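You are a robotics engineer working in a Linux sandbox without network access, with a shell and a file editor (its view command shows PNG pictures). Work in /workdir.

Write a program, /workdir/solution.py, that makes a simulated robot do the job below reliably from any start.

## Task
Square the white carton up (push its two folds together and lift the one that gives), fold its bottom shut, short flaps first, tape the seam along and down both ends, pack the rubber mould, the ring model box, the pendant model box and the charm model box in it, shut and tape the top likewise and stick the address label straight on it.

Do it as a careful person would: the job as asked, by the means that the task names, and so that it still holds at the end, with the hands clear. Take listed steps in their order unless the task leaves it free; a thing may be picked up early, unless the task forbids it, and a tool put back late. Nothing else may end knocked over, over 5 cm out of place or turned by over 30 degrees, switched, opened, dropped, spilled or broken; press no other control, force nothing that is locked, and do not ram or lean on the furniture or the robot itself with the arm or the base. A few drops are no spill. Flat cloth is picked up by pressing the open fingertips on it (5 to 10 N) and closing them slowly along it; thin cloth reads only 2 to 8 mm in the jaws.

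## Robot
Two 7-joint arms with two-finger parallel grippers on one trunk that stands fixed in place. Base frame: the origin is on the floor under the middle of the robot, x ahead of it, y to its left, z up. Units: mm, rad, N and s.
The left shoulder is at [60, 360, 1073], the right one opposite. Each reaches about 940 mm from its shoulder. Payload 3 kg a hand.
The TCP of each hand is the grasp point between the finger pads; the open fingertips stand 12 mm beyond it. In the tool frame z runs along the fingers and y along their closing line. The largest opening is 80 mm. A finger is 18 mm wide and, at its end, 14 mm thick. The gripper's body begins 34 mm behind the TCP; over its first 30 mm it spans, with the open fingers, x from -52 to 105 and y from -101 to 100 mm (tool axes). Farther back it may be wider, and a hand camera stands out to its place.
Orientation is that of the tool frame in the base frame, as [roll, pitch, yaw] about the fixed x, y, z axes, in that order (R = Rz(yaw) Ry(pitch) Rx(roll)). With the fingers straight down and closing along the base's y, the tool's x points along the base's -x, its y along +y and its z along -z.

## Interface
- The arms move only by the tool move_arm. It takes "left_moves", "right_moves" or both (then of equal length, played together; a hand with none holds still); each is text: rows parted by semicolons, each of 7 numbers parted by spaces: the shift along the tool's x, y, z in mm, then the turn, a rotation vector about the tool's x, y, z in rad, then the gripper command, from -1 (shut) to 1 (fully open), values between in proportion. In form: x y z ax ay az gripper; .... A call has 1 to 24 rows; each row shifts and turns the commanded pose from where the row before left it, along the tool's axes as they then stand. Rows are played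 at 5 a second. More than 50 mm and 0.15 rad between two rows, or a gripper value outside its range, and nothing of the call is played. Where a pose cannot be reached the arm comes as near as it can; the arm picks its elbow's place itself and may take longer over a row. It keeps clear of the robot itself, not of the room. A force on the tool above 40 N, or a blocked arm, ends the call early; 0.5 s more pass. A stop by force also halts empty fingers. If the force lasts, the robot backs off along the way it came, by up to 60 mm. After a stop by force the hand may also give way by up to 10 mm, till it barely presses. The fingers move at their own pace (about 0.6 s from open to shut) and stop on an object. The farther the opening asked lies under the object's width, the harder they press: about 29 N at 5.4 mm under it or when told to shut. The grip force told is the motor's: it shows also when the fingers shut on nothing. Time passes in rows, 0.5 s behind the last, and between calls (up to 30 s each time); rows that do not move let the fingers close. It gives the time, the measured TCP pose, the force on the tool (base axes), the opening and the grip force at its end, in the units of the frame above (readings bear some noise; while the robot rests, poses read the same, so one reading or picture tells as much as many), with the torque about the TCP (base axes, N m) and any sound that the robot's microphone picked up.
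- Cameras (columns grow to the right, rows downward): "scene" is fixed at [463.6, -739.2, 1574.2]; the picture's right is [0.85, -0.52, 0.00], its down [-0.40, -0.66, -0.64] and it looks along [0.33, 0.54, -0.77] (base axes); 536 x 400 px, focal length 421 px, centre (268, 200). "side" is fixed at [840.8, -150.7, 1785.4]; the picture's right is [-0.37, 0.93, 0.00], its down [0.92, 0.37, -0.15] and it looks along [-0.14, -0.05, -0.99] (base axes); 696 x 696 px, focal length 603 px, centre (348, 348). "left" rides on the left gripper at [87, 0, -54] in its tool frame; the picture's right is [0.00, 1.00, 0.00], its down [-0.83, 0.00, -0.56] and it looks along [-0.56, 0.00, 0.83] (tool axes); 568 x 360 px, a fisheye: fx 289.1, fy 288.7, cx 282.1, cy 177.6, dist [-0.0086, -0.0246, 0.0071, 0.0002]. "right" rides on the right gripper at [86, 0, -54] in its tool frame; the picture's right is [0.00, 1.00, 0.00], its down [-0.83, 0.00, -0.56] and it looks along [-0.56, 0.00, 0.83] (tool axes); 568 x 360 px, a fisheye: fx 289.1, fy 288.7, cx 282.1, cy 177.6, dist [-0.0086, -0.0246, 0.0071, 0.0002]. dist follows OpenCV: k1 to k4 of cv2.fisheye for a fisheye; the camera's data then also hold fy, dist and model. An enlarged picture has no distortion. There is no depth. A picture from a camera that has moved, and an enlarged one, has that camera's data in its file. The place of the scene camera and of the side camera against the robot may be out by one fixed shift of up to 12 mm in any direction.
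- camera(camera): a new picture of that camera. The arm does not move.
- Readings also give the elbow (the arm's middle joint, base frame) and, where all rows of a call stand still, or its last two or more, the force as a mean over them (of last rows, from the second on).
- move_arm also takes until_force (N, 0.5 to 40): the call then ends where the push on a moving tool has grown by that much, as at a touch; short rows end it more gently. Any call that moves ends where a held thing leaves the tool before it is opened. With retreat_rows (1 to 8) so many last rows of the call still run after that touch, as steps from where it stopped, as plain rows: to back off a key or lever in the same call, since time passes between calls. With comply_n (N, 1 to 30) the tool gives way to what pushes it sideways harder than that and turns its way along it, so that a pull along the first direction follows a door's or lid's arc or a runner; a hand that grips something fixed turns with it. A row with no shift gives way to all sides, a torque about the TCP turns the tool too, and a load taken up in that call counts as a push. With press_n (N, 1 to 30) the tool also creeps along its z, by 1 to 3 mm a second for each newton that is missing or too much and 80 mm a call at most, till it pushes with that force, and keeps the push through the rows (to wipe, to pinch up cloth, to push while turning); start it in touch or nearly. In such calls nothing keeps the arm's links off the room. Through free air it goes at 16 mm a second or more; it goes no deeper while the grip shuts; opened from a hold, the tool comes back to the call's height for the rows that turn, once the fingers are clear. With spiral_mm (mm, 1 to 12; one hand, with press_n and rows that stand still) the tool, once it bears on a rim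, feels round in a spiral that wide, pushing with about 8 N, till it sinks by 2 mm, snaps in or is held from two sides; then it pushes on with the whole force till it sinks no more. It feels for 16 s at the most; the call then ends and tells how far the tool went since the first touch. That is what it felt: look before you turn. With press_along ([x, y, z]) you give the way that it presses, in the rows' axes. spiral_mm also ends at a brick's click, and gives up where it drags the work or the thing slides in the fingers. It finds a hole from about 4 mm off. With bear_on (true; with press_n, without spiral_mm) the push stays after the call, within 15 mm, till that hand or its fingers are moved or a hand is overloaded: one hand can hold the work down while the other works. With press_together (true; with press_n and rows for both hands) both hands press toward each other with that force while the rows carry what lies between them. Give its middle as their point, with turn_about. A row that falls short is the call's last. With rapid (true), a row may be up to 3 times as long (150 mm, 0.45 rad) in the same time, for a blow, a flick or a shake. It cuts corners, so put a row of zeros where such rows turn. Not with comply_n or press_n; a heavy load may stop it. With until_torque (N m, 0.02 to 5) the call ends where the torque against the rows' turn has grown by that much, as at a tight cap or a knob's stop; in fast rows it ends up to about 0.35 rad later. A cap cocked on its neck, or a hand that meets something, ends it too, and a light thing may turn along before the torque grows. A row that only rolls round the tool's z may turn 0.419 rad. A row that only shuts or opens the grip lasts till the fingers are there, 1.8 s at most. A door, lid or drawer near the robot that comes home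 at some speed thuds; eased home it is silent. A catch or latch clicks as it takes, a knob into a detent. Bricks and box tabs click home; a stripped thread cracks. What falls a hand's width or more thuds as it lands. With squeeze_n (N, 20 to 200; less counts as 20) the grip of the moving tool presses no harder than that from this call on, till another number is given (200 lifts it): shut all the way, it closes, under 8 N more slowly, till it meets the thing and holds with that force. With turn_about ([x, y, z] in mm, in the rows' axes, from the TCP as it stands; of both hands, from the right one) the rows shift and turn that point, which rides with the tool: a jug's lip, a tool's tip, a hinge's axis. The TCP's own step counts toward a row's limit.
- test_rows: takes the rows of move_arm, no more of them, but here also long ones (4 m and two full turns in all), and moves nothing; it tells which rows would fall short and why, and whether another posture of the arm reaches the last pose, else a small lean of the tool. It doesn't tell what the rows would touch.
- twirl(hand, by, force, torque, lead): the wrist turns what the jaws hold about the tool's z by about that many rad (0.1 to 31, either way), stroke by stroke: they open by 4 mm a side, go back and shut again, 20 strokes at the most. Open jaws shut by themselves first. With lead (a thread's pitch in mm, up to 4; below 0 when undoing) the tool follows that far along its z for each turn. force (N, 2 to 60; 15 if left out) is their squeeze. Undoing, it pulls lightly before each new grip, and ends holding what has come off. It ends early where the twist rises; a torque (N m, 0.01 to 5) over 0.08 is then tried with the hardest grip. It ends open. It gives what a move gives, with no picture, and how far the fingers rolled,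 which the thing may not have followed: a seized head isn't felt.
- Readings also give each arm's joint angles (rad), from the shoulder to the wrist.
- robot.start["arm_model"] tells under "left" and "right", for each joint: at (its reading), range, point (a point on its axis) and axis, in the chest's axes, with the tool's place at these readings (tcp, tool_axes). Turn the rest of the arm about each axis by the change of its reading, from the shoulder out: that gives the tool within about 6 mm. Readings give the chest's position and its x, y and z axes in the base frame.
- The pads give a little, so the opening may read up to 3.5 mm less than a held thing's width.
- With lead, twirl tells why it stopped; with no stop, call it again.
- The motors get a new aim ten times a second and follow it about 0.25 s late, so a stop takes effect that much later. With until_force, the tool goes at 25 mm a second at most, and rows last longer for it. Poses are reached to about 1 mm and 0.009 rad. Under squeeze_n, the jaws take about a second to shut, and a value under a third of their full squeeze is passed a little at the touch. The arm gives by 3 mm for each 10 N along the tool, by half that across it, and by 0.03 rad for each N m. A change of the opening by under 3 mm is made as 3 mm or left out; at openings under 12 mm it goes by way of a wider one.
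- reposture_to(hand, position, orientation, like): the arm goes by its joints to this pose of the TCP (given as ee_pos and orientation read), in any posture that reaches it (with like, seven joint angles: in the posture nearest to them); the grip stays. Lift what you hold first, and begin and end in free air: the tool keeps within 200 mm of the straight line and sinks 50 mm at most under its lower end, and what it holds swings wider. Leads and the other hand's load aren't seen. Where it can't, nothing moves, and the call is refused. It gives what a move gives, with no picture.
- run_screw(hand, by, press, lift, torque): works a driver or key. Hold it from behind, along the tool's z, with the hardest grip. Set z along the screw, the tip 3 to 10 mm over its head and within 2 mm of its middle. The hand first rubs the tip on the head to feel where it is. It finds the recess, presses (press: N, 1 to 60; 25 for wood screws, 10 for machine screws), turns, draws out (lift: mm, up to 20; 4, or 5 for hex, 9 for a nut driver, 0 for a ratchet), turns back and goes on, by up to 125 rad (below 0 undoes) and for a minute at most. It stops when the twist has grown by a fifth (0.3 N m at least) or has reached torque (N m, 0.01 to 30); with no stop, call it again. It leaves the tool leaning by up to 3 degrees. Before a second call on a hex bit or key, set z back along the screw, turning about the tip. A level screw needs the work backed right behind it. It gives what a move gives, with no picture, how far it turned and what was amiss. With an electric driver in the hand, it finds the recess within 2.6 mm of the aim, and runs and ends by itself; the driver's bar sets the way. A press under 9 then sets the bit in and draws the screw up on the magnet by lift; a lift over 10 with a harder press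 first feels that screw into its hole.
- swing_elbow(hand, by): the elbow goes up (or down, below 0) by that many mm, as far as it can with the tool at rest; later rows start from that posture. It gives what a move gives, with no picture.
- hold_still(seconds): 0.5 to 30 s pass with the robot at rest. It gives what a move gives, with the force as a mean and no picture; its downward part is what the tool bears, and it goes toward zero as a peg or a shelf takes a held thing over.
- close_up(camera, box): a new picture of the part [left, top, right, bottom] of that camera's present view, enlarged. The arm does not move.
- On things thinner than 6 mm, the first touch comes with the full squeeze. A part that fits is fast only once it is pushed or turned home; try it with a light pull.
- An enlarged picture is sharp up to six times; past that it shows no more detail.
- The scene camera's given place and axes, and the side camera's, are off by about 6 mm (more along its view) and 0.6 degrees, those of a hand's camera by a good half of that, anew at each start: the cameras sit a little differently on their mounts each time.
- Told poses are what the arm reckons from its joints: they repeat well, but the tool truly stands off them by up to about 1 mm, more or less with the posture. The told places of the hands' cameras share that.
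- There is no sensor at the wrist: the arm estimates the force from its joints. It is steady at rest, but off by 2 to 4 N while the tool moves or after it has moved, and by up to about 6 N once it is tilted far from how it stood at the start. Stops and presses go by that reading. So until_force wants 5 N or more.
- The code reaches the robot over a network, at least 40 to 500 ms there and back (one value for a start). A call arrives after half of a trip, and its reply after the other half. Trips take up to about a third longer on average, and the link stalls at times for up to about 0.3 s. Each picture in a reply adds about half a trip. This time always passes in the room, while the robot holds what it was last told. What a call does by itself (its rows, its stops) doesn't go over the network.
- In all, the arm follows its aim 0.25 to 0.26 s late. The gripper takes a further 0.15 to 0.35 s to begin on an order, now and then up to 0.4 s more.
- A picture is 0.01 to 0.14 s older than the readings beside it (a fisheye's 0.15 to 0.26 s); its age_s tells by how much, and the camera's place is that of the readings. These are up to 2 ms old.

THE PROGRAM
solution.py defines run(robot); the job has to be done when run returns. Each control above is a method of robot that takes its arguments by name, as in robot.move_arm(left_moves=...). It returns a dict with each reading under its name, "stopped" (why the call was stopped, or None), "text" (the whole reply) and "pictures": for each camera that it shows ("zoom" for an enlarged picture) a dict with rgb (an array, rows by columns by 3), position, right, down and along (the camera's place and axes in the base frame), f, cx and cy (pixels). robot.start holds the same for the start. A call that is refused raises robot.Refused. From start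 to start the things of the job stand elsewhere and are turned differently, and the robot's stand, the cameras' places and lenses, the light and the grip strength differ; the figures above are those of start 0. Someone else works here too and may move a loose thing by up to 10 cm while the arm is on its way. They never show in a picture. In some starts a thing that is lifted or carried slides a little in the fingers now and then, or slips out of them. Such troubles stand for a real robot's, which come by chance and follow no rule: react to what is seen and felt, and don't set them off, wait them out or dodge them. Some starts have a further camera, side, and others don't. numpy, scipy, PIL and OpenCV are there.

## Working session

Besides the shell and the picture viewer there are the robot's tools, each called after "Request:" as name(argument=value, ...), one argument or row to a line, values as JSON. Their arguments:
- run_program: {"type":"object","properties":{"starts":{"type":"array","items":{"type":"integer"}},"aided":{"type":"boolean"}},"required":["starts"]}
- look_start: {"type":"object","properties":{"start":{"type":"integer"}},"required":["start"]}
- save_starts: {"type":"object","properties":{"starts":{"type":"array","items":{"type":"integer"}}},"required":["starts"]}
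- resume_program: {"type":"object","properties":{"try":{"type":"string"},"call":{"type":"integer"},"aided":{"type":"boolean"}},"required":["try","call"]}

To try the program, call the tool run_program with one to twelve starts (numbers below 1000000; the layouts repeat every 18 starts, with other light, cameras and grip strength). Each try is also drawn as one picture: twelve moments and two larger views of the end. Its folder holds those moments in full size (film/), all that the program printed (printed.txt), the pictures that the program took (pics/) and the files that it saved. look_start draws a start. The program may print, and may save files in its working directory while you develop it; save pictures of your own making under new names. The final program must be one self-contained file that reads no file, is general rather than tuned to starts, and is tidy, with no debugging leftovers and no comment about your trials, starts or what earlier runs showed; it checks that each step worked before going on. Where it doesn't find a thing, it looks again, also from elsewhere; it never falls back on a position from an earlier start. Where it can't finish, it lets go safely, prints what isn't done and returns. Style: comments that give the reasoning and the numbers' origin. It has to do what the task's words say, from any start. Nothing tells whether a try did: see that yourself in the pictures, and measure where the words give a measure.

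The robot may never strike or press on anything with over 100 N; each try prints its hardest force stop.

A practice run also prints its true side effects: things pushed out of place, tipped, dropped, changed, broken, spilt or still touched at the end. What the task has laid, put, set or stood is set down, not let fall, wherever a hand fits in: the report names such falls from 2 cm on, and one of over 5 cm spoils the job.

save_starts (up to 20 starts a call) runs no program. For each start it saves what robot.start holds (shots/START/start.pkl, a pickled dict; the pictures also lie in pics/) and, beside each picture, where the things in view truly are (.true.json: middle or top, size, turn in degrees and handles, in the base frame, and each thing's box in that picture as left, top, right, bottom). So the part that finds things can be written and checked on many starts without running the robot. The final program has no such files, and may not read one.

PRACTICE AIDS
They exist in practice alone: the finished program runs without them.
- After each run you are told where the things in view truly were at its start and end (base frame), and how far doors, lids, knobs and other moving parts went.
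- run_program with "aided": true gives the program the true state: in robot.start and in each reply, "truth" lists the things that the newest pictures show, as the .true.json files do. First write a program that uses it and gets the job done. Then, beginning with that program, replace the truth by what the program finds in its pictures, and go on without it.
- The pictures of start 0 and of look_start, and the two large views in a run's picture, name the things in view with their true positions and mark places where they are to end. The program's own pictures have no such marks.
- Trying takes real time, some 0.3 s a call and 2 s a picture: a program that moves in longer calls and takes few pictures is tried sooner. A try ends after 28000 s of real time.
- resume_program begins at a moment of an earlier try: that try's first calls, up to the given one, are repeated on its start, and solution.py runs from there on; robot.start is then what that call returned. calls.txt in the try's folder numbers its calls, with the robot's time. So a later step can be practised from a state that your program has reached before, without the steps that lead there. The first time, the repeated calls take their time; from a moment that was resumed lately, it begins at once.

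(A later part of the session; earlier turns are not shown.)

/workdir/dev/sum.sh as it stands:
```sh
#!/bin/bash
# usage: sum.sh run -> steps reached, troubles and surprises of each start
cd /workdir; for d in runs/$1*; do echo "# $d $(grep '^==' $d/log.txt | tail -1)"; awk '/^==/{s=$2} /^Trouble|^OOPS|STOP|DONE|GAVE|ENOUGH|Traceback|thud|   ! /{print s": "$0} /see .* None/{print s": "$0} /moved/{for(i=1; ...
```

Request:
run_program(
  starts=[48,50,51,53,55,56,58,60],
  aided=true,
)

```text
start 48: the program ran to its end; ended at 1819 s after 945 calls; force stops 0; side effects: none; picture: runs/106_start48/film.png
truly, at the start (base frame, mm): white carton middle [692.0, -215.0, 742.0], turned -100.0 degrees; rubber mould middle [679.0, 213.0, 750.0], turned -100.0 degrees; white carton inside top [651.0, -208.0, 818.0], turned -100.0 degrees; ring model box middle [583.0, 108.0, 758.0], turned -157.0 degrees; pendant model box middle [572.0, 256.0, 755.0], turned 173.0 degrees; charm model box middle [625.0, -21.0, 755.0], turned -6.0 degrees; address label middle [688.0, 95.0, 815.0], turned -96.0 degrees; white carton front bottom flap middle [607.0, -201.0, 742.0], turned to 0.0 degrees (shut 90.0, open 0.0); white carton left bottom flap middle [616.0, -172.0, 748.0], turned to 0.0 degrees (shut 90.0, open 0.0); white carton back bottom flap middle [581.0, -348.0, 751.0], turned to 0.0 degrees (shut 90.0, open 0.0); white carton left wall middle [698.0, -186.0, 748.0], turned to 2.0 degrees (shut 90.0, open 0.0); white carton back wall middle [666.0, -363.0, 751.0], turned to 178.0 degrees (shut 90.0, open 0.0); white carton left top flap middle [779.0, -200.0, 748.0], turned to 0.0 degrees (shut 90.0, open 0.0); white carton front top flap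 middle [777.0, -230.0, 742.0], turned to 0.0 degrees (shut 90.0, open 0.0); label feeder middle [714.0, 93.0, 777.0], turned -96.0 degrees; white carton back top flap middle [751.0, -378.0, 751.0], turned to 0.0 degrees (shut 90.0, open 0.0)
truly, at the end (base frame, mm): white carton middle [543.0, -262.0, 790.0], turned 168.0 degrees; rubber mould middle [568.0, -148.0, 754.0], turned -11.0 degrees; white carton inside top [559.0, -187.0, 748.0], turned 168.0 degrees; ring model box middle [547.0, -231.0, 761.0], turned -102.0 degrees; pendant model box middle [566.0, -144.0, 779.0], turned 168.0 degrees; charm model box middle [548.0, -235.0, 794.0], turned 168.0 degrees; address label middle [688.0, 95.0, 815.0], turned -96.0 degrees; white carton left top flap middle [625.0, -201.0, 836.0], turned to 87.4 degrees (shut 90.0, open 0.0); red tape gun middle [779.0, -189.0, 789.0], turned -66.0 degrees; white carton back top flap middle [566.0, -137.0, 866.0], turned to 42.8 degrees (shut 90.0, open 0.0); white carton left wall middle [662.0, -208.0, 790.0], turned to 89.0 degrees (shut 90.0, open 0.0); white carton front top flap middle [549.0, -236.0, 865.0], turned to 45.3 degrees (shut 90.0, open 0.0); carton leaflet middle [957.0, -217.0, 873.0], turned -86.0 degrees; white carton back wall middle [572.0, -111.0, 790.0], turned to 91.0 degrees (shut 90.0, open 0.0); white carton left bottom flap middle [625.0, -201.0, 745.0], turned to 89.7 degrees (shut 90.0, open 0.0); white carton right top flap middle [490.0, -173.0, 836.0], turned to 87.2 degrees (shut 90.0, open 0.0)
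truly, parts that move: white carton front bottom flap turns from 90 (shut) to 0 (open) degrees: 0 at the start, -1.5 to 90.3 on the way, 90 at the end; white carton left bottom flap turns from 90 (shut) to 0 (open) degrees: 0 at the start, 0 to 107.9 on the way, 89.7 at the end; white carton back bottom flap turns from 90 (shut) to 0 (open) degrees: 0 at the start, -1.5 to 90.3 on the way, 90 at the end; white carton left wall turns from 90 (shut) to 0 (open) degrees: 2 at the start, 2 to 98.8 on the way, 89 at the end; white carton back wall turns from 90 (shut) to 0 (open) degrees: 178 at the start, 81.2 to 178 on the way, 91 at the end; white carton left top flap turns from 90 (shut) to 0 (open) degrees: 0 at the start, 0 to 107.2 on the way, 87.4 at the end; white carton front top flap turns from 90 (shut) to 0 (open) degrees: 0 at the start, -1.5 to 90.3 on the way, 45.3 at the end; white carton back top flap turns from 90 (shut) to 0 (open) degrees: 0 at the start, -0.9 to 90.3 on the way, 42.8 at the end

start 50: the program ran to its end; ended at 2020 s after 1072 calls; force stops 0; side effects: pc charms was dropped, not set down; picture: runs/106_start50/film.png
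truly, at the start (base frame, mm): white carton middle [534.0, -145.0, 742.0], turned -23.0 degrees; rubber mould middle [559.0, 93.0, 750.0], turned 115.0 degrees; white carton inside top [518.0, -184.0, 818.0], turned -23.0 degrees; ring model box middle [446.0, 104.0, 758.0], turned 145.0 degrees; pendant model box middle [629.0, 267.0, 755.0], turned -126.0 degrees; charm model box middle [509.0, 232.0, 755.0], turned 178.0 degrees; address label middle [728.0, 75.0, 815.0], turned -103.0 degrees; label feeder middle [754.0, 69.0, 777.0], turned -103.0 degrees; white carton left bottom flap middle [474.0, -209.0, 748.0], turned to 0.0 degrees (shut 90.0, open 0.0); white carton front bottom flap middle [500.0, -224.0, 742.0], turned to 0.0 degrees (shut 90.0, open 0.0); white carton left wall middle [507.0, -133.0, 748.0], turned to 2.0 degrees (shut 90.0, open 0.0); white carton back bottom flap middle [638.0, -284.0, 751.0], turned to 0.0 degrees (shut 90.0, open 0.0); white carton back wall middle [672.0, -204.0, 751.0], turned to 178.0 degrees (shut 90.0, open 0.0); white carton right bottom flap middle [667.0, -292.0, 744.0], turned to -0.0 degrees (shut 90.0, open 0.0); white carton left top flap middle [539.0, -57.0, 748.0], turned to 0.0 degrees (shut 90.0, open 0.0); white carton front top flap middle [568.0, -66.0, 742.0], turned to 0.0 degrees (shut 90.0, open 0.0)
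truly, at the end (base frame, mm): white carton middle [528.0, -209.0, 790.0], turned 171.0 degrees; rubber mould middle [545.0, -92.0, 754.0], turned -9.0 degrees; white carton inside top [540.0, -133.0, 748.0], turned 171.0 degrees; ring model box middle [531.0, -176.0, 762.0], turned -9.0 degrees; charm model box middle [478.0, -90.0, 777.0], turned 168.0 degrees; address label middle [728.0, 75.0, 815.0], turned -103.0 degrees; white carton right wall middle [433.0, -116.0, 790.0], turned to 88.9 degrees (shut 90.0, open 0.0); white carton right top flap middle [471.0, -121.0, 836.0], turned to 87.3 degrees (shut 90.0, open 0.0); white carton back top flap middle [545.0, -82.0, 866.0], turned to 42.8 degrees (shut 90.0, open 0.0); white carton back wall middle [549.0, -56.0, 790.0], turned to 91.1 degrees (shut 90.0, open 0.0); white carton front top flap middle [532.0, -182.0, 865.0], turned to 44.7 degrees (shut 90.0, open 0.0); white carton back bottom flap middle [543.0, -94.0, 742.0], turned to 90.0 degrees (shut 90.0, open 0.0); white carton front bottom flap middle [534.0, -171.0, 742.0], turned to 90.0 degrees (shut 90.0, open 0.0)
truly, parts that move: white carton left bottom flap turns from 90 (shut) to 0 (open) degrees: 0 at the start, 0 to 110.1 on the way, 89.7 at the end; white carton front bottom flap turns from 90 (shut) to 0 (open) degrees: 0 at the start, -1.6 to 90.3 on the way, 90 at the end; white carton left wall turns from 90 (shut) to 0 (open) degrees: 2 at the start, 2 to 98 on the way, 88.9 at the end; white carton back bottom flap turns from 90 (shut) to 0 (open) degrees: 0 at the start, -1.5 to 90.3 on the way, 90 at the end; white carton back wall turns from 90 (shut) to 0 (open) degrees: 178 at the start, 82 to 178 on the way, 91.1 at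 the end; white carton right bottom flap turns from 90 (shut) to 0 (open) degrees: -0 at the start, -0 to 105.7 on the way, 89.7 at the end; white carton left top flap turns from 90 (shut) to 0 (open) degrees: 0 at the start, -0.6 to 106.6 on the way, 87.4 at the end; white carton front top flap turns from 90 (shut) to 0 (open) degrees: 0 at the start, -1.5 to 90.3 on the way, 44.7 at the end

start 51: the program ran to its end; ended at 1777 s after 1025 calls; force stops 0; side effects: none; picture: runs/106_start51/film.png
truly, at the start (base frame, mm): white carton middle [738.0, -282.0, 742.0], turned -111.0 degrees; rubber mould middle [703.0, -53.0, 750.0], turned -41.0 degrees; white carton inside top [699.0, -267.0, 818.0], turned -111.0 degrees; ring model box middle [623.0, 55.0, 758.0], turned 133.0 degrees; pendant model box middle [736.0, 79.0, 755.0], turned 118.0 degrees; charm model box middle [681.0, 209.0, 755.0], turned -141.0 degrees; address label middle [856.0, 33.0, 815.0], turned -87.0 degrees; white carton back bottom flap middle [604.0, -391.0, 751.0], turned to 0.0 degrees (shut 90.0, open 0.0); white carton right bottom flap middle [597.0, -421.0, 744.0], turned to -0.0 degrees (shut 90.0, open 0.0); white carton front bottom flap middle [658.0, -251.0, 742.0], turned to 0.0 degrees (shut 90.0, open 0.0); white carton left bottom flap middle [672.0, -224.0, 748.0], turned to 0.0 degrees (shut 90.0, open 0.0); white carton back wall middle [685.0, -422.0, 751.0], turned to 178.0 degrees (shut 90.0, open 0.0); label feeder middle [882.0, 35.0, 777.0], turned -87.0 degrees; white carton right wall middle [674.0, -450.0, 744.0], turned to 2.0 degrees (shut 90.0, open 0.0); white carton left wall middle [749.0, -254.0, 748.0], turned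 to 2.0 degrees (shut 90.0, open 0.0); covering rubber slab middle [775.0, 550.0, 745.0], turned -90.0 degrees
truly, at the end (base frame, mm): white carton middle [537.0, -170.0, 790.0], turned 97.0 degrees; rubber mould middle [652.0, -162.0, 754.0], turned 98.0 degrees; white carton inside top [613.0, -162.0, 748.0], turned 97.0 degrees; ring model box middle [566.0, -172.0, 762.0], turned -172.0 degrees; pendant model box middle [642.0, -167.0, 779.0], turned 7.0 degrees; charm model box middle [570.0, -176.0, 795.0], turned 6.0 degrees; address label middle [648.0, -157.0, 840.0], turned -173.0 degrees
truly, parts that move: white carton back bottom flap turns from 90 (shut) to 0 (open) degrees: 0 at the start, -1.5 to 90.3 on the way, 90 at the end; white carton right bottom flap turns from 90 (shut) to 0 (open) degrees: -0 at the start, -0 to 106.5 on the way, 89.7 at the end; white carton front bottom flap turns from 90 (shut) to 0 (open) degrees: 0 at the start, -1.9 to 90.3 on the way, 90 at the end; white carton left bottom flap turns from 90 (shut) to 0 (open) degrees: 0 at the start, 0 to 108.2 on the way, 89.7 at the end; white carton back wall turns from 90 (shut) to 0 (open) degrees: 178 at the start, 81.4 to 178 on the way, 91 at the end; white carton right wall turns from 90 (shut) to 0 (open) degrees: 2 at the start, 2 to 98.6 on the way, 89 at the end; white carton left wall turns from 90 (shut) to 0 (open) degrees: 2 at the start, 2 to 98.6 on the way, 89 at the end; white carton left top flap turns from 90 (shut) to 0 (open) degrees: 0 at the start, 0 to 107 on the way, 89.9 at the end

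start 53: the program ran to its end; ended at 1955 s after 1071 calls; force stops 1, the hardest at 40 N; side effects: none; picture: runs/106_start53/film.png
truly, at the start (base frame, mm): white carton middle [654.0, -116.0, 742.0], turned -85.0 degrees; rubber mould middle [621.0, 177.0, 750.0], turned -73.0 degrees; white carton inside top [612.0, -120.0, 818.0], turned -85.0 degrees; ring model box middle [472.0, 141.0, 758.0], turned -6.0 degrees; pendant model box middle [503.0, 363.0, 755.0], turned 83.0 degrees; charm model box middle [642.0, 387.0, 755.0], turned 125.0 degrees; address label middle [775.0, 150.0, 815.0], turned -86.0 degrees; label feeder middle [801.0, 152.0, 777.0], turned -86.0 degrees; white carton left bottom flap middle [569.0, -94.0, 748.0], turned to 0.0 degrees (shut 90.0, open 0.0); white carton front bottom flap middle [568.0, -124.0, 742.0], turned to 0.0 degrees (shut 90.0, open 0.0); white carton back bottom flap middle [582.0, -273.0, 751.0], turned to 0.0 degrees (shut 90.0, open 0.0); white carton right bottom flap middle [588.0, -303.0, 744.0], turned to -0.0 degrees (shut 90.0, open 0.0); white carton left wall middle [651.0, -86.0, 748.0], turned to 2.0 degrees (shut 90.0, open 0.0); white carton back wall middle [668.0, -265.0, 751.0], turned to 178.0 degrees (shut 90.0, open 0.0); white carton right wall middle [671.0, -296.0, 744.0], turned to 2.0 degrees (shut 90.0, open 0.0); white carton left top flap middle [733.0, -78.0, 748.0], turned to 0.0 degrees (shut 90.0, open 0.0)
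truly, at the end (base frame, mm): white carton middle [567.0, -163.0, 790.0], turned 163.0 degrees; rubber mould middle [603.0, -50.0, 754.0], turned -17.0 degrees; white carton inside top [589.0, -90.0, 748.0], turned 163.0 degrees; ring model box middle [572.0, -131.0, 761.0], turned -17.0 degrees; pendant model box middle [597.0, -56.0, 779.0], turned -107.0 degrees; charm model box middle [574.0, -129.0, 794.0], turned 73.0 degrees; address label middle [775.0, 150.0, 815.0], turned -86.0 degrees; white carton front top flap middle [574.0, -138.0, 865.0], turned to 44.5 degrees (shut 90.0, open 0.0)
truly, parts that move: white carton left bottom flap turns from 90 (shut) to 0 (open) degrees: 0 at the start, 0 to 111.3 on the way, 89.7 at the end; white carton front bottom flap turns from 90 (shut) to 0 (open) degrees: 0 at the start, -15.3 to 90.3 on the way, 90 at the end; white carton back bottom flap turns from 90 (shut) to 0 (open) degrees: 0 at the start, -16.1 to 90.3 on the way, 90 at the end; white carton right bottom flap turns from 90 (shut) to 0 (open) degrees: -0 at the start, -0 to 107.1 on the way, 89.7 at the end; white carton left wall turns from 90 (shut) to 0 (open) degrees: 2 at the start, 2 to 99.1 on the way, 89 at the end; white carton back wall turns from 90 (shut) to 0 (open) degrees: 178 at the start, 80.9 to 178 on the way, 91 at the end; white carton right wall turns from 90 (shut) to 0 (open) degrees: 2 at the start, 2 to 99.1 on the way, 89 at the end; white carton left top flap turns from 90 (shut) to 0 (open) degrees: 0 at the start, 0 to 106.5 on the way, 87.4 at the end

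start 55: the program ran to its end; ended at 1904 s after 1073 calls; force stops 0; side effects: none; picture: runs/106_start55/film.png
truly, at the start (base frame, mm): white carton middle [669.0, -246.0, 742.0], turned -101.0 degrees; rubber mould middle [746.0, 132.0, 750.0], turned 62.0 degrees; white carton inside top [628.0, -238.0, 818.0], turned -101.0 degrees; ring model box middle [506.0, -6.0, 758.0], turned -138.0 degrees; pendant model box middle [529.0, 130.0, 755.0], turned 177.0 degrees; charm model box middle [598.0, -23.0, 755.0], turned 115.0 degrees; address label middle [750.0, 8.0, 815.0], turned -99.0 degrees; white carton back bottom flap middle [556.0, -376.0, 751.0], turned to 0.0 degrees (shut 90.0, open 0.0); white carton back wall middle [641.0, -393.0, 751.0], turned to 178.0 degrees (shut 90.0, open 0.0); white carton front bottom flap middle [585.0, -229.0, 742.0], turned to 0.0 degrees (shut 90.0, open 0.0); white carton left bottom flap middle [594.0, -200.0, 748.0], turned to 0.0 degrees (shut 90.0, open 0.0); white carton left wall middle [675.0, -216.0, 748.0], turned to 2.0 degrees (shut 90.0, open 0.0); white carton back top flap middle [725.0, -409.0, 751.0], turned to 0.0 degrees (shut 90.0, open 0.0); label feeder middle [776.0, 4.0, 777.0], turned -99.0 degrees; white carton front top flap middle [754.0, -262.0, 742.0], turned to 0.0 degrees (shut 90.0, open 0.0); white carton left top flap middle [756.0, -232.0, 748.0], turned to 0.0 degrees (shut 90.0, open 0.0)
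truly, at the end (base frame, mm): white carton middle [549.0, -196.0, 790.0], turned 170.0 degrees; rubber mould middle [574.0, -88.0, 754.0], turned -9.0 degrees; white carton inside top [563.0, -121.0, 748.0], turned 170.0 degrees; ring model box middle [556.0, -169.0, 762.0], turned 80.0 degrees; pendant model box middle [572.0, -93.0, 779.0], turned -99.0 degrees; charm model box middle [559.0, -166.0, 795.0], turned 80.0 degrees; address label middle [568.0, -86.0, 840.0], turned -100.0 degrees
truly, parts that move: white carton back bottom flap turns from 90 (shut) to 0 (open) degrees: 0 at the start, -1.5 to 90.3 on the way, 90 at the end; white carton back wall turns from 90 (shut) to 0 (open) degrees: 178 at the start, 79.2 to 178 on the way, 91 at the end; white carton front bottom flap turns from 90 (shut) to 0 (open) degrees: 0 at the start, -1.6 to 90.3 on the way, 90 at the end; white carton left bottom flap turns from 90 (shut) to 0 (open) degrees: 0 at the start, 0 to 109.8 on the way, 89.7 at the end; white carton left wall turns from 90 (shut) to 0 (open) degrees: 2 at the start, 2 to 100.8 on the way, 89 at the end; white carton back top flap turns from 90 (shut) to 0 (open) degrees: 0 at the start, -1.5 to 90.3 on the way, 90.2 at the end; white carton front top flap turns from 90 (shut) to 0 (open) degrees: 0 at the start, -1.6 to 90.3 on the way, 90.2 at the end; white carton left top flap turns from 90 (shut) to 0 (open) degrees: 0 at the start, 0 to 106.2 on the way, 89.9 at the end

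start 56: the program ran to its end; ended at 1533 s after 889 calls; force stops 0; side effects: none; picture: runs/106_start56/film.png
truly, at the start (base frame, mm): white carton middle [540.0, -135.0, 742.0], turned -65.0 degrees; rubber mould middle [586.0, 121.0, 750.0], turned -176.0 degrees; white carton inside top [502.0, -153.0, 818.0], turned -65.0 degrees; ring model box middle [472.0, 45.0, 758.0], turned -29.0 degrees; pendant model box middle [540.0, 205.0, 755.0], turned 1.0 degrees; charm model box middle [476.0, 132.0, 755.0], turned 164.0 degrees; address label middle [700.0, 172.0, 815.0], turned -83.0 degrees; white carton back wall middle [604.0, -271.0, 751.0], turned to 178.0 degrees (shut 90.0, open 0.0); white carton back bottom flap middle [525.0, -307.0, 751.0], turned to 0.0 degrees (shut 90.0, open 0.0); white carton right bottom flap middle [542.0, -333.0, 744.0], turned to -0.0 degrees (shut 90.0, open 0.0); white carton left wall middle [527.0, -108.0, 748.0], turned to 2.0 degrees (shut 90.0, open 0.0); white carton front bottom flap middle [462.0, -172.0, 742.0], turned to 0.0 degrees (shut 90.0, open 0.0); white carton back top flap middle [682.0, -234.0, 751.0], turned to 0.0 degrees (shut 90.0, open 0.0); white carton left bottom flap middle [453.0, -143.0, 748.0], turned to 0.0 degrees (shut 90.0, open 0.0); white carton front top flap middle [618.0, -98.0, 742.0], turned to 0.0 degrees (shut 90.0, open 0.0); white carton left top flap middle [602.0, -73.0, 748.0], turned to 0.0 degrees (shut 90.0, open 0.0)
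truly, at the end (base frame, mm): white carton middle [606.0, -279.0, 790.0], turned -180.0 degrees; rubber mould middle [605.0, -155.0, 756.0], turned -89.0 degrees; ring model box middle [604.0, -243.0, 762.0], turned 90.0 degrees; pendant model box middle [601.0, -168.0, 781.0], turned -91.0 degrees; charm model box middle [601.0, -241.0, 795.0], turned -90.0 degrees; address label middle [604.0, -170.0, 840.0], turned -90.0 degrees
truly, parts that move: white carton back wall turns from 90 (shut) to 0 (open) degrees: 178 at the start, 81.1 to 178 on the way, 91 at the end; white carton back bottom flap turns from 90 (shut) to 0 (open) degrees: 0 at the start, -1.5 to 90.3 on the way, 90 at the end; white carton right bottom flap turns from 90 (shut) to 0 (open) degrees: -0 at the start, -0 to 107.6 on the way, 89.7 at the end; white carton left wall turns from 90 (shut) to 0 (open) degrees: 2 at the start, 2 to 98.9 on the way, 89 at the end; white carton front bottom flap turns from 90 (shut) to 0 (open) degrees: 0 at the start, -1.7 to 90.3 on the way, 90 at the end; white carton back top flap turns from 90 (shut) to 0 (open) degrees: 0 at the start, -1.4 to 90.3 on the way, 90.1 at the end; white carton left bottom flap turns from 90 (shut) to 0 (open) degrees: 0 at the start, 0 to 110.7 on the way, 89.7 at the end; white carton front top flap turns from 90 (shut) to 0 (open) degrees: 0 at the start, -1.5 to 90.3 on the way, 90 at the end

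start 58: the program ran to its end; ended at 1594 s after 908 calls; force stops 0; side effects: none; picture: runs/106_start58/film.png
truly, at the start (base frame, mm): white carton middle [550.0, -173.0, 742.0], turned -27.0 degrees; rubber mould middle [526.0, 73.0, 750.0], turned 163.0 degrees; white carton inside top [531.0, -211.0, 818.0], turned -27.0 degrees; ring model box middle [442.0, 94.0, 758.0], turned -19.0 degrees; pendant model box middle [493.0, 306.0, 755.0], turned -137.0 degrees; charm model box middle [530.0, 208.0, 755.0], turned -31.0 degrees; address label middle [657.0, 210.0, 815.0], turned -115.0 degrees; label feeder middle [681.0, 199.0, 777.0], turned -115.0 degrees; white carton left bottom flap middle [486.0, -233.0, 748.0], turned to 0.0 degrees (shut 90.0, open 0.0); white carton front bottom flap middle [511.0, -250.0, 742.0], turned to 0.0 degrees (shut 90.0, open 0.0); white carton left wall middle [523.0, -160.0, 748.0], turned to 2.0 degrees (shut 90.0, open 0.0); white carton left top flap middle [560.0, -86.0, 748.0], turned to 0.0 degrees (shut 90.0, open 0.0); white carton back bottom flap middle [645.0, -318.0, 751.0], turned to 0.0 degrees (shut 90.0, open 0.0); white carton front top flap middle [589.0, -96.0, 742.0], turned to 0.0 degrees (shut 90.0, open 0.0); white carton back wall middle [684.0, -240.0, 751.0], turned to 178.0 degrees (shut 90.0, open 0.0); white carton back top flap middle [723.0, -163.0, 751.0], turned to 0.0 degrees (shut 90.0, open 0.0)
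truly, at the end (base frame, mm): white carton middle [589.0, -235.0, 790.0], turned 168.0 degrees; rubber mould middle [616.0, -119.0, 754.0], turned 168.0 degrees; white carton inside top [605.0, -160.0, 748.0], turned 168.0 degrees; ring model box middle [593.0, -202.0, 762.0], turned -11.0 degrees; charm model box middle [594.0, -207.0, 795.0], turned 168.0 degrees; address label middle [613.0, -130.0, 840.0], turned -102.0 degrees; red tape gun middle [601.0, -604.0, 786.0], turned 1.0 degrees
truly, parts that move: white carton left bottom flap turns from 90 (shut) to 0 (open) degrees: 0 at the start, 0 to 110 on the way, 89.7 at the end; white carton front bottom flap turns from 90 (shut) to 0 (open) degrees: 0 at the start, -1.6 to 90.3 on the way, 90 at the end; white carton left wall turns from 90 (shut) to 0 (open) degrees: 2 at the start, 2 to 98.7 on the way, 88.9 at the end; white carton left top flap turns from 90 (shut) to 0 (open) degrees: 0 at the start, -0.8 to 106.9 on the way, 89.8 at the end; white carton back bottom flap turns from 90 (shut) to 0 (open) degrees: 0 at the start, -1.5 to 90.2 on the way, 90 at the end; white carton front top flap turns from 90 (shut) to 0 (open) degrees: 0 at the start, -1.5 to 90.3 on the way, 90.1 at the end; white carton back wall turns from 90 (shut) to 0 (open) degrees: 178 at the start, 81.3 to 178 on the way, 91.1 at the end; white carton back top flap turns from 90 (shut) to 0 (open) degrees: 0 at the start, -1.5 to 90.3 on the way, 90.1 at the end

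start 60: the program ran to its end; ended at 1764 s after 880 calls; force stops 0; side effects: none; picture: runs/106_start60/film.png
truly, at the start (base frame, mm): white carton middle [596.0, -206.0, 742.0], turned -80.0 degrees; rubber mould middle [567.0, 229.0, 750.0], turned -8.0 degrees; white carton inside top [554.0, -213.0, 818.0], turned -80.0 degrees; ring model box middle [508.0, 1.0, 758.0], turned -163.0 degrees; pendant model box middle [663.0, 181.0, 755.0], turned -7.0 degrees; charm model box middle [595.0, 5.0, 755.0], turned -22.0 degrees; address label middle [731.0, 45.0, 815.0], turned -99.0 degrees; white carton back bottom flap middle [535.0, -368.0, 751.0], turned to 0.0 degrees (shut 90.0, open 0.0); white carton back wall middle [620.0, -353.0, 751.0], turned to 178.0 degrees (shut 90.0, open 0.0); white carton front bottom flap middle [510.0, -220.0, 742.0], turned to 0.0 degrees (shut 90.0, open 0.0); white carton left bottom flap middle [509.0, -190.0, 748.0], turned to 0.0 degrees (shut 90.0, open 0.0); white carton back top flap middle [706.0, -339.0, 751.0], turned to 0.0 degrees (shut 90.0, open 0.0); white carton left wall middle [591.0, -176.0, 748.0], turned to 2.0 degrees (shut 90.0, open 0.0); white carton front top flap middle [681.0, -191.0, 742.0], turned to 0.0 degrees (shut 90.0, open 0.0); white carton left top flap middle [672.0, -162.0, 748.0], turned to 0.0 degrees (shut 90.0, open 0.0); label feeder middle [757.0, 41.0, 777.0], turned -99.0 degrees
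truly, at the end (base frame, mm): white carton middle [594.0, -251.0, 790.0], turned 156.0 degrees; white carton inside top [626.0, -181.0, 748.0], turned 156.0 degrees; ring model box middle [607.0, -221.0, 762.0], turned -24.0 degrees; pendant model box middle [639.0, -149.0, 779.0], turned 66.0 degrees; charm model box middle [610.0, -216.0, 795.0], turned 66.0 degrees; address label middle [643.0, -152.0, 840.0], turned -114.0 degrees
truly, parts that move: white carton back bottom flap turns from 90 (shut) to 0 (open) degrees: 0 at the start, -1.5 to 90.3 on the way, 89.9 at the end; white carton back wall turns from 90 (shut) to 0 (open) degrees: 178 at the start, 81.7 to 178 on the way, 91.1 at the end; white carton front bottom flap turns from 90 (shut) to 0 (open) degrees: 0 at the start, -1.6 to 90.3 on the way, 89.9 at the end; white carton left bottom flap turns from 90 (shut) to 0 (open) degrees: 0 at the start, 0 to 108.2 on the way, 89.7 at the end; white carton back top flap turns from 90 (shut) to 0 (open) degrees: 0 at the start, -1.2 to 90.3 on the way, 90.2 at the end; white carton left wall turns from 90 (shut) to 0 (open) degrees: 2 at the start, 2 to 98.3 on the way, 88.9 at the end; white carton front top flap turns from 90 (shut) to 0 (open) degrees: 0 at the start, -1.5 to 90.3 on the way, 90.2 at the end; white carton left top flap turns from 90 (shut) to 0 (open) degrees: 0 at the start, -0.6 to 106.6 on the way, 89.9 at the end
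```

```bash
cd /workdir && HEAD=18 CUT=130 dev/sum.sh 106
```

```text
# runs/106_start48 == 11 tape the top #817 t=1591
6:    heard thud
6: Trouble: injected drop of rubber mould
6: OOPS #439 Trouble <lambda>/pack/aside/set_aside/put/travel/assume/hop2
6:   see rubber #470 [597.6  34.3 740. ] -156.7 moved 194.7 146.5 q89/2 true [597.0, 36.0, 750.0] 114.0
6:   see charm #482 [630.  -30.6 740. ] 6.8 moved 8.6 13.0 q92/1 true [629.0, -30.0, 755.0] 6.0
6:    STOP stopped in row 4 (right hand): the held thing left the tool; the commanded pose is now the measured one
6: Trouble: stopped in row 4 (right hand): the held thing left the tool; the commanded pose is now the measured one
6: OOPS #530 Trouble <lambda>/pack/pick/shift/go/move/move
11: Trouble: injected drop of gun
11: OOPS #834 Trouble <lambda>/tape/travel/assume/hop2
11:   see gun #845 None  q41/9 
11:   see gun #849 [ 747. -172.  740.] 105.1 moved 393.1 99.3 q65/9 
11:   see gun #864 [ 743.4 -125.4  740. ] -69.5 moved 46.8 174.6 q74/9 
11: Trouble: the right arm cannot reach its work
11: OOPS #870 Trouble <lambda>/tape/right_gun/travel
11: Trouble: the right arm cannot reach its work
11: OOPS #894 Trouble <lambda>/tape/right_gun/travel
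11: Trouble: the right arm cannot reach its work
# runs/106_start50 == 11 tape the top #806 t=1517
4:    STOP stopped in row 5 (right hand): the held thing left the tool; the commanded pose is now the measured one
4: Trouble: stopped in row 5 (right hand): the held thing left the tool; the commanded pose is now the measured one
4: OOPS #291 Trouble <lambda>/tape/pick/shift/go/move/move
9:    heard thud, thud
9: Trouble: injected drop of charm model box
9: OOPS #709 Trouble <lambda>/pack/<genexpr>/stow/travel/assume/hop2
11:    heard thud
11: Trouble: injected drop of gun
11: OOPS #823 Trouble <lambda>/tape/travel/assume/hop2
11:   see gun #835 None  q0/9 
11:   see gun #839 None  q0/9 
11:   see gun #856 [ 231.6 -295.2  739.9] 69.3 moved 474.2 48.7 q61/9 
11:   see gun #870 None  q43/9 
11: Trouble: the right arm cannot reach its work
11: OOPS #874 Trouble <lambda>/tape/right_gun/travel
11:   see gun #898 None  q36/9 
11: Trouble: the right arm cannot reach its work
11: OOPS #902 Trouble <lambda>/tape/right_gun/travel
# runs/106_start51 == 12 stick the label on #947 t=1665
0:   see carton #37 None  q38/4 
0: Trouble: the carton was not found
0: OOPS #37 Trouble survey/furnish
1:   see pendant #135 None  q57/9 true [802.0, 169.0, 755.0] 164.0
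4:   see carton #397 [ 717.  -170.8  864.2] -14.7 moved 9.7 5.7 q94/1 sk88.4 [90. 90. 90. 90.] TRUE None yNone sk[88.0] Kb90 fb90 
7:    heard thud
7: Trouble: injected drop of ring model box
7: OOPS #583 Trouble <lambda>/pack/<genexpr>/stow/look/travel/assume/hop2
7:   see ring #611 [604.9 136.1 740.2] -104.1 moved 133.1 123.3 q86/2 true [603.0, 137.0, 758.0] 76.0
11: Trouble: injected drop of gun
11: OOPS #894 Trouble <lambda>/tape/put/travel/assume/hop2
11:   see carton #906 [ 664.5 -142.5  789.9] -23.0 moved 30.5 4.1 q96/35 sk90.6 [90. 90. 90. 90.] TRUE [ 663.5 -143.   790. ] y156
11:   see gun #909 None  q51/9 
11:   see gun #913 [ 691.9 -309.6  740.2] 35.3 moved 275.1 40.4 q76/9 
12: DONE #1025 t=1777
# runs/106_start53 == 11 tape the top #790 t=1504
7:   see ring #556 [744.1 406.9 739.9] -98.0 moved 57.7 1.8 q86/2 true [744.0, 409.0, 758.0] -8.0
8:    STOP stopped in row 23 (left hand): the force on the tool passed its limit at 40 N (the readings are from after the stop); t
11:    heard thud
11: Trouble: injected drop of gun
11: OOPS #808 Trouble <lambda>/tape/travel/assume/hop2
11:   see gun #818 [ 872.  -128.   739.9] -82.1 moved 438.7 73.8 q73/9 
11:   see gun #833 None  q48/9 
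11:   see gun #837 None  q53/9 
11:   see gun #843 None  q44/9 
11:   see gun #860 None  q58/9 
11:   see gun #879 [ 913.1 -282.1  739.9] 114.7 moved 159.5 163.2 q76/9 
11:   see gun #883 None  q40/9 
11:   see gun #888 None  q56/9 
11:   see gun #894 [ 880.7 -203.2  739.9] -88.1 moved 85.4 157.2 q63/9 
11:   see gun #902 None  q55/9 
11:   see gun #906 None  q48/9 
11:   see gun #909 None  q50/9 
11: Trouble: the right arm cannot reach its work
# runs/106_start55 == 12 stick the label on #995 t=1792
6:    STOP stopped in row 6 (left hand): the held thing left the tool; the commanded pose is now the measured one
6: Trouble: stopped in row 6 (left hand): the held thing left the tool; the commanded pose is now the measured one
6: OOPS #452 Trouble <lambda>/pack/aside/set_aside/pick/shift/go/move/move
6:   see rubber #483 [796.9 194.4 740.3] -134.4 moved 79.7 105.8 q90/2 true [795.0, 193.0, 750.0] 136.0
6:    heard thud
6: Trouble: injected drop of rubber mould
6: OOPS #509 Trouble <lambda>/pack/aside/set_aside/put/travel/assume/hop2
6:   see rubber #539 [617.5 132.6 740.3] -128.5 moved 187.8 5.7 q81/14 true [614.0, 124.0, 764.0] 80.0
6: Trouble: the rubber mould could not be picked up
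6: OOPS #587 Trouble <lambda>/pack/aside/set_aside/pick
11:    heard thud
11: Trouble: injected drop of gun
11: OOPS #942 Trouble <lambda>/tape/put/travel/assume/hop2
11:   see carton #954 [ 677.2 -170.4  790. ] -5.7 moved 43.3 11.0 q97/4 sk90.6 [90. 90. 90. 90.] TRUE [ 677.  -171.5  790. ] y174.
11:   see gun #957 None  q55/9 
11:   see gun #961 [ 594.7 -290.6  740.3] -58.2 moved 376.4 74.0 q88/4 
12: DONE #1073 t=1904
# runs/106_start56 == 12 stick the label on #813 t=1418
8: Trouble: injected drop of pendant model box
8: OOPS #515 Trouble <lambda>/pack/<genexpr>/stow/look/travel/assume/hop2
8:   see pendant #544 [571.8  68.1 739.7] 10.1 moved 141.7 9.2 q90/2 true [570.0, 66.0, 755.0] 10.0
12: DONE #889 t=1533
# runs/106_start58 == 12 stick the label on #830 t=1475
1:   see carton #57 [ 563.1 -236.   740.1] -104.1 moved 16.9 9.9 q95/1 
7:   see ring #534 [451.   20.  740.1] -111.0 moved 71.6 2.2 q89/2 true [449.0, 22.0, 758.0] -21.0
11:    heard thud
11: Trouble: injected drop of gun
11: OOPS #783 Trouble <lambda>/tape/put/travel/assume/hop2
11:   see gun #800 [ 516.  -606.9  740.1] 1.9 moved 48.3 7.4 q78/9 
12: DONE #908 t=1594
# runs/106_start60 == 12 stick the label on #803 t=1634
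11:    heard thud
11: Trouble: injected drop of gun
11: OOPS #756 Trouble <lambda>/tape/put/travel/assume/hop2
11:   see gun #772 [ 500.5 -400.4  740.1] -1.5 moved 290.1 34.7 q93/2 
12: DONE #880 t=1764
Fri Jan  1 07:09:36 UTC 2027
```

```bash
cd /workdir && grep -B8 -A5 "passed its limit" runs/106_start53/log.txt | cut -c1-170; echo; awk '/OOPS #509/{f=1} /^== 7/{f=0} f' runs/106_start55/log.txt | grep "rubber\|pick\|put\|Trouble" | cut -c1-150 | head -48
```

```text
  .stow t=1136 r p[ 571.8 -129.6 1003.4] F[1.4 0.1 1.2] o64.4
== 8 pack the pendant model box #610 t=1148
  aside pendant model box True
  see pendant #618 [502.6 362.7 739.9] -96.8 moved 1.3 0.3 q90/1 true [503.0, 363.0, 755.0] 83.0
  .pick t=1167 l p[502.5 363.  764.8] F[-1.9  0.2  0.7] o80.1
  .grip<pick t=1170 l p[502.5 363.2 764.8] F[-1.7  0.   0.6] o46.8
  .pick t=1172 l p[502.2 362.7 894.3] F[-0.4  0.3 -0.8] o46.8
  .put t=1180 l p[500.1 111.2 805.3] F[0.  1.2 0.4] o46.8
   STOP stopped in row 23 (left hand): the force on the tool passed its limit at 40 N (the readings are from after the stop); the commanded pose is now the me
  .touch<put! t=1185 l p[499.4 110.6 764.8] F[-1.2 -0.3 -0.5] o46.8
  .put t=1187 l p[499.6 110.9 823.9] F[-0.2  1.4 -0.6] o60.7
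  .put t=1188 l p[504.9 155.4 864.2] F[-0.8  0.1 -0.2] o79.7
  see pendant #630 [499.3 110.1 739.9] -96.7 moved 0.7 0.2 q90/1 true [499.0, 111.0, 755.0] 83.0
  .grip<pick t=1189 r p[ 420.  -620.2 1180.7] F[1.4 0.6 0.5] o80.1

OOPS #509 Trouble <lambda>/pack/aside/set_aside/put/travel/assume/hop2
  see rubber #539 [617.5 132.6 740.3] -128.5 moved 187.8 5.7 q81/14 true [614.0, 124.0, 764.0] 80.0
  see rubber #542 [617.1 131.1 740.3] -126.8 moved 1.5 1.7 q81/1 true [614.0, 124.0, 764.0] 80.0
  aside rubber mould True
  .grip<pick t=998 l p[ 508.   -21.8 1065.7] F[-0.3 -0.2  2.7] o80.0
  see rubber #555 [609.1 118.9 740.3] -125.9 moved 14.6 0.9 q85/1 true [614.0, 124.0, 764.0] 80.0
  see rubber #558 [609.  118.2 740.3] -126.0 moved 0.7 0.1 q85/1 true [614.0, 124.0, 764.0] 80.0
  .pick t=1009 l p[609.2 117.8 801.1] F[-0.4 -0.5  2.6] o80.0
  .grip<pick t=1013 l p[609.3 117.9 801.1] F[ 0.  -0.2  2.9] o0.0
  .grip<pick t=1015 l p[609.3 117.9 801.1] F[ 0.  -0.3  2.6] o80.0
  .pick t=1016 l p[608.7 117.9 931.7] F[-0.3  1.6  3.5] o80.0
  see rubber #566 [609.2 118.4 740.3] -126.3 moved 0.2 0.3 q85/1 true [614.0, 124.0, 764.0] 80.0
  .pick t=1023 l p[608.6 117.6 801.2] F[-0.7  0.9  1.9] o80.0
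  .grip<pick t=1027 l p[608.4 117.6 801.2] F[-0.3  1.2  1.9] o0.0
  .grip<pick t=1029 l p[608.4 117.5 801.2] F[-0.7  1.   2. ] o79.4
  .pick t=1030 l p[608.8 118.9 931. ] F[-0.7 -0.7  2.1] o79.4
  see rubber #574 [609.1 118.5 740.3] -126.0 moved 0.2 0.3 q85/1 true [614.0, 124.0, 764.0] 80.0
  .pick t=1037 l p[609.3 117.6 801.4] F[-1.1 -0.5  2.8] o79.4
  .grip<pick t=1041 l p[609.3 117.6 801.3] F[-1.3 -0.2  3. ] o0.0
  .grip<pick t=1043 l p[609.3 117.6 801.3] F[-0.9 -0.3  2.9] o80.0
  .pick t=1044 l p[608.9 118.3 931.8] F[-0.6  0.   2.2] o80.0
  see rubber #582 [608.9 118.3 740.3] -126.2 moved 0.2 0.1 q85/1 true [614.0, 124.0, 764.0] 80.0
  .pick t=1051 l p[609.9 118.6 801.7] F[ 0.3 -0.6  2.4] o80.0
  .grip<pick t=1055 l p[609.9 118.6 801.7] F[ 0.3 -0.5  2.2] o0.0
  .grip<pick t=1056 l p[609.9 118.6 801.7] F[ 0.3 -0.6  2.3] o80.0
  .pick t=1058 l p[609.  118.6 931.3] F[-1.5  0.8  0. ] o80.0
Trouble: the rubber mould could not be picked up
OOPS #587 Trouble <lambda>/pack/aside/set_aside/pick
  see rubber #609 [614.7 125.  740.3] -125.7 moved 8.8 0.5 q84/18 true [614.0, 124.0, 764.0] 80.0
  see rubber #612 [613.8 125.4 740.3] -125.8 moved 0.9 0.1 q89/1 true [614.0, 124.0, 764.0] 80.0
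  aside rubber mould True
  see rubber #626 [615.4 123.9 740.3] -125.8 moved 2.1 0.0 q89/1 true [614.0, 124.0, 764.0] 80.0
  .pick t=1125 l p[609.7 128.2 775.9] F[-0.7  1.8  0.7] o80.0
  .grip<pick t=1126 l p[609.6 128.2 776.1] F[-0.3  1.1  0.4] o64.0
  .pick t=1128 l p[610.1 128.7 906.1] F[-0.3  2.9 -1.3] o64.0
  .put t=1139 l p[667.  140.8 797.7] F[-0.6  2.5  1.8] o64.0
  .touch<put! t=1144 l p[666.7 141.3 756.7] F[-1.9  2.9 -0.5] o64.0
  .put t=1147 l p[667.3 141.6 817.1] F[-0.7  2.5 -2.7] o78.1
  .put t=1148 l p[678.5 154.7 858.1] F[0.6 2.2 0.7] o78.1
  see rubber #640 [659.  132.  740.3] -35.7 moved 2.2 0.1 q89/1 true [660.0, 132.0, 750.0] -126.0
  .grip<pick t=1150 r p[ 420.5 -619.7 1180.2] F[ 0.5  1.5 -1.6] o80.0
  see rubber #650 [660.8 132.5 740.3] -35.8 moved 1.8 0.2 q89/1 true [660.0, 132.0, 750.0] -126.0
  .pick t=1168 r p[679.8 119.5 765.4] F[-0.2 -0.5  0. ] o80.0
  .grip<pick t=1171 r p[679.8 119.3 765.1] F[-0.2 -0.3 -0.1] o46.4
  .pick t=1173 r p[680.  119.7 893.7] F[ 0.9 -0.7 -2.4] o46.4
  INHAND rubber [-2.  0. -2.]
```

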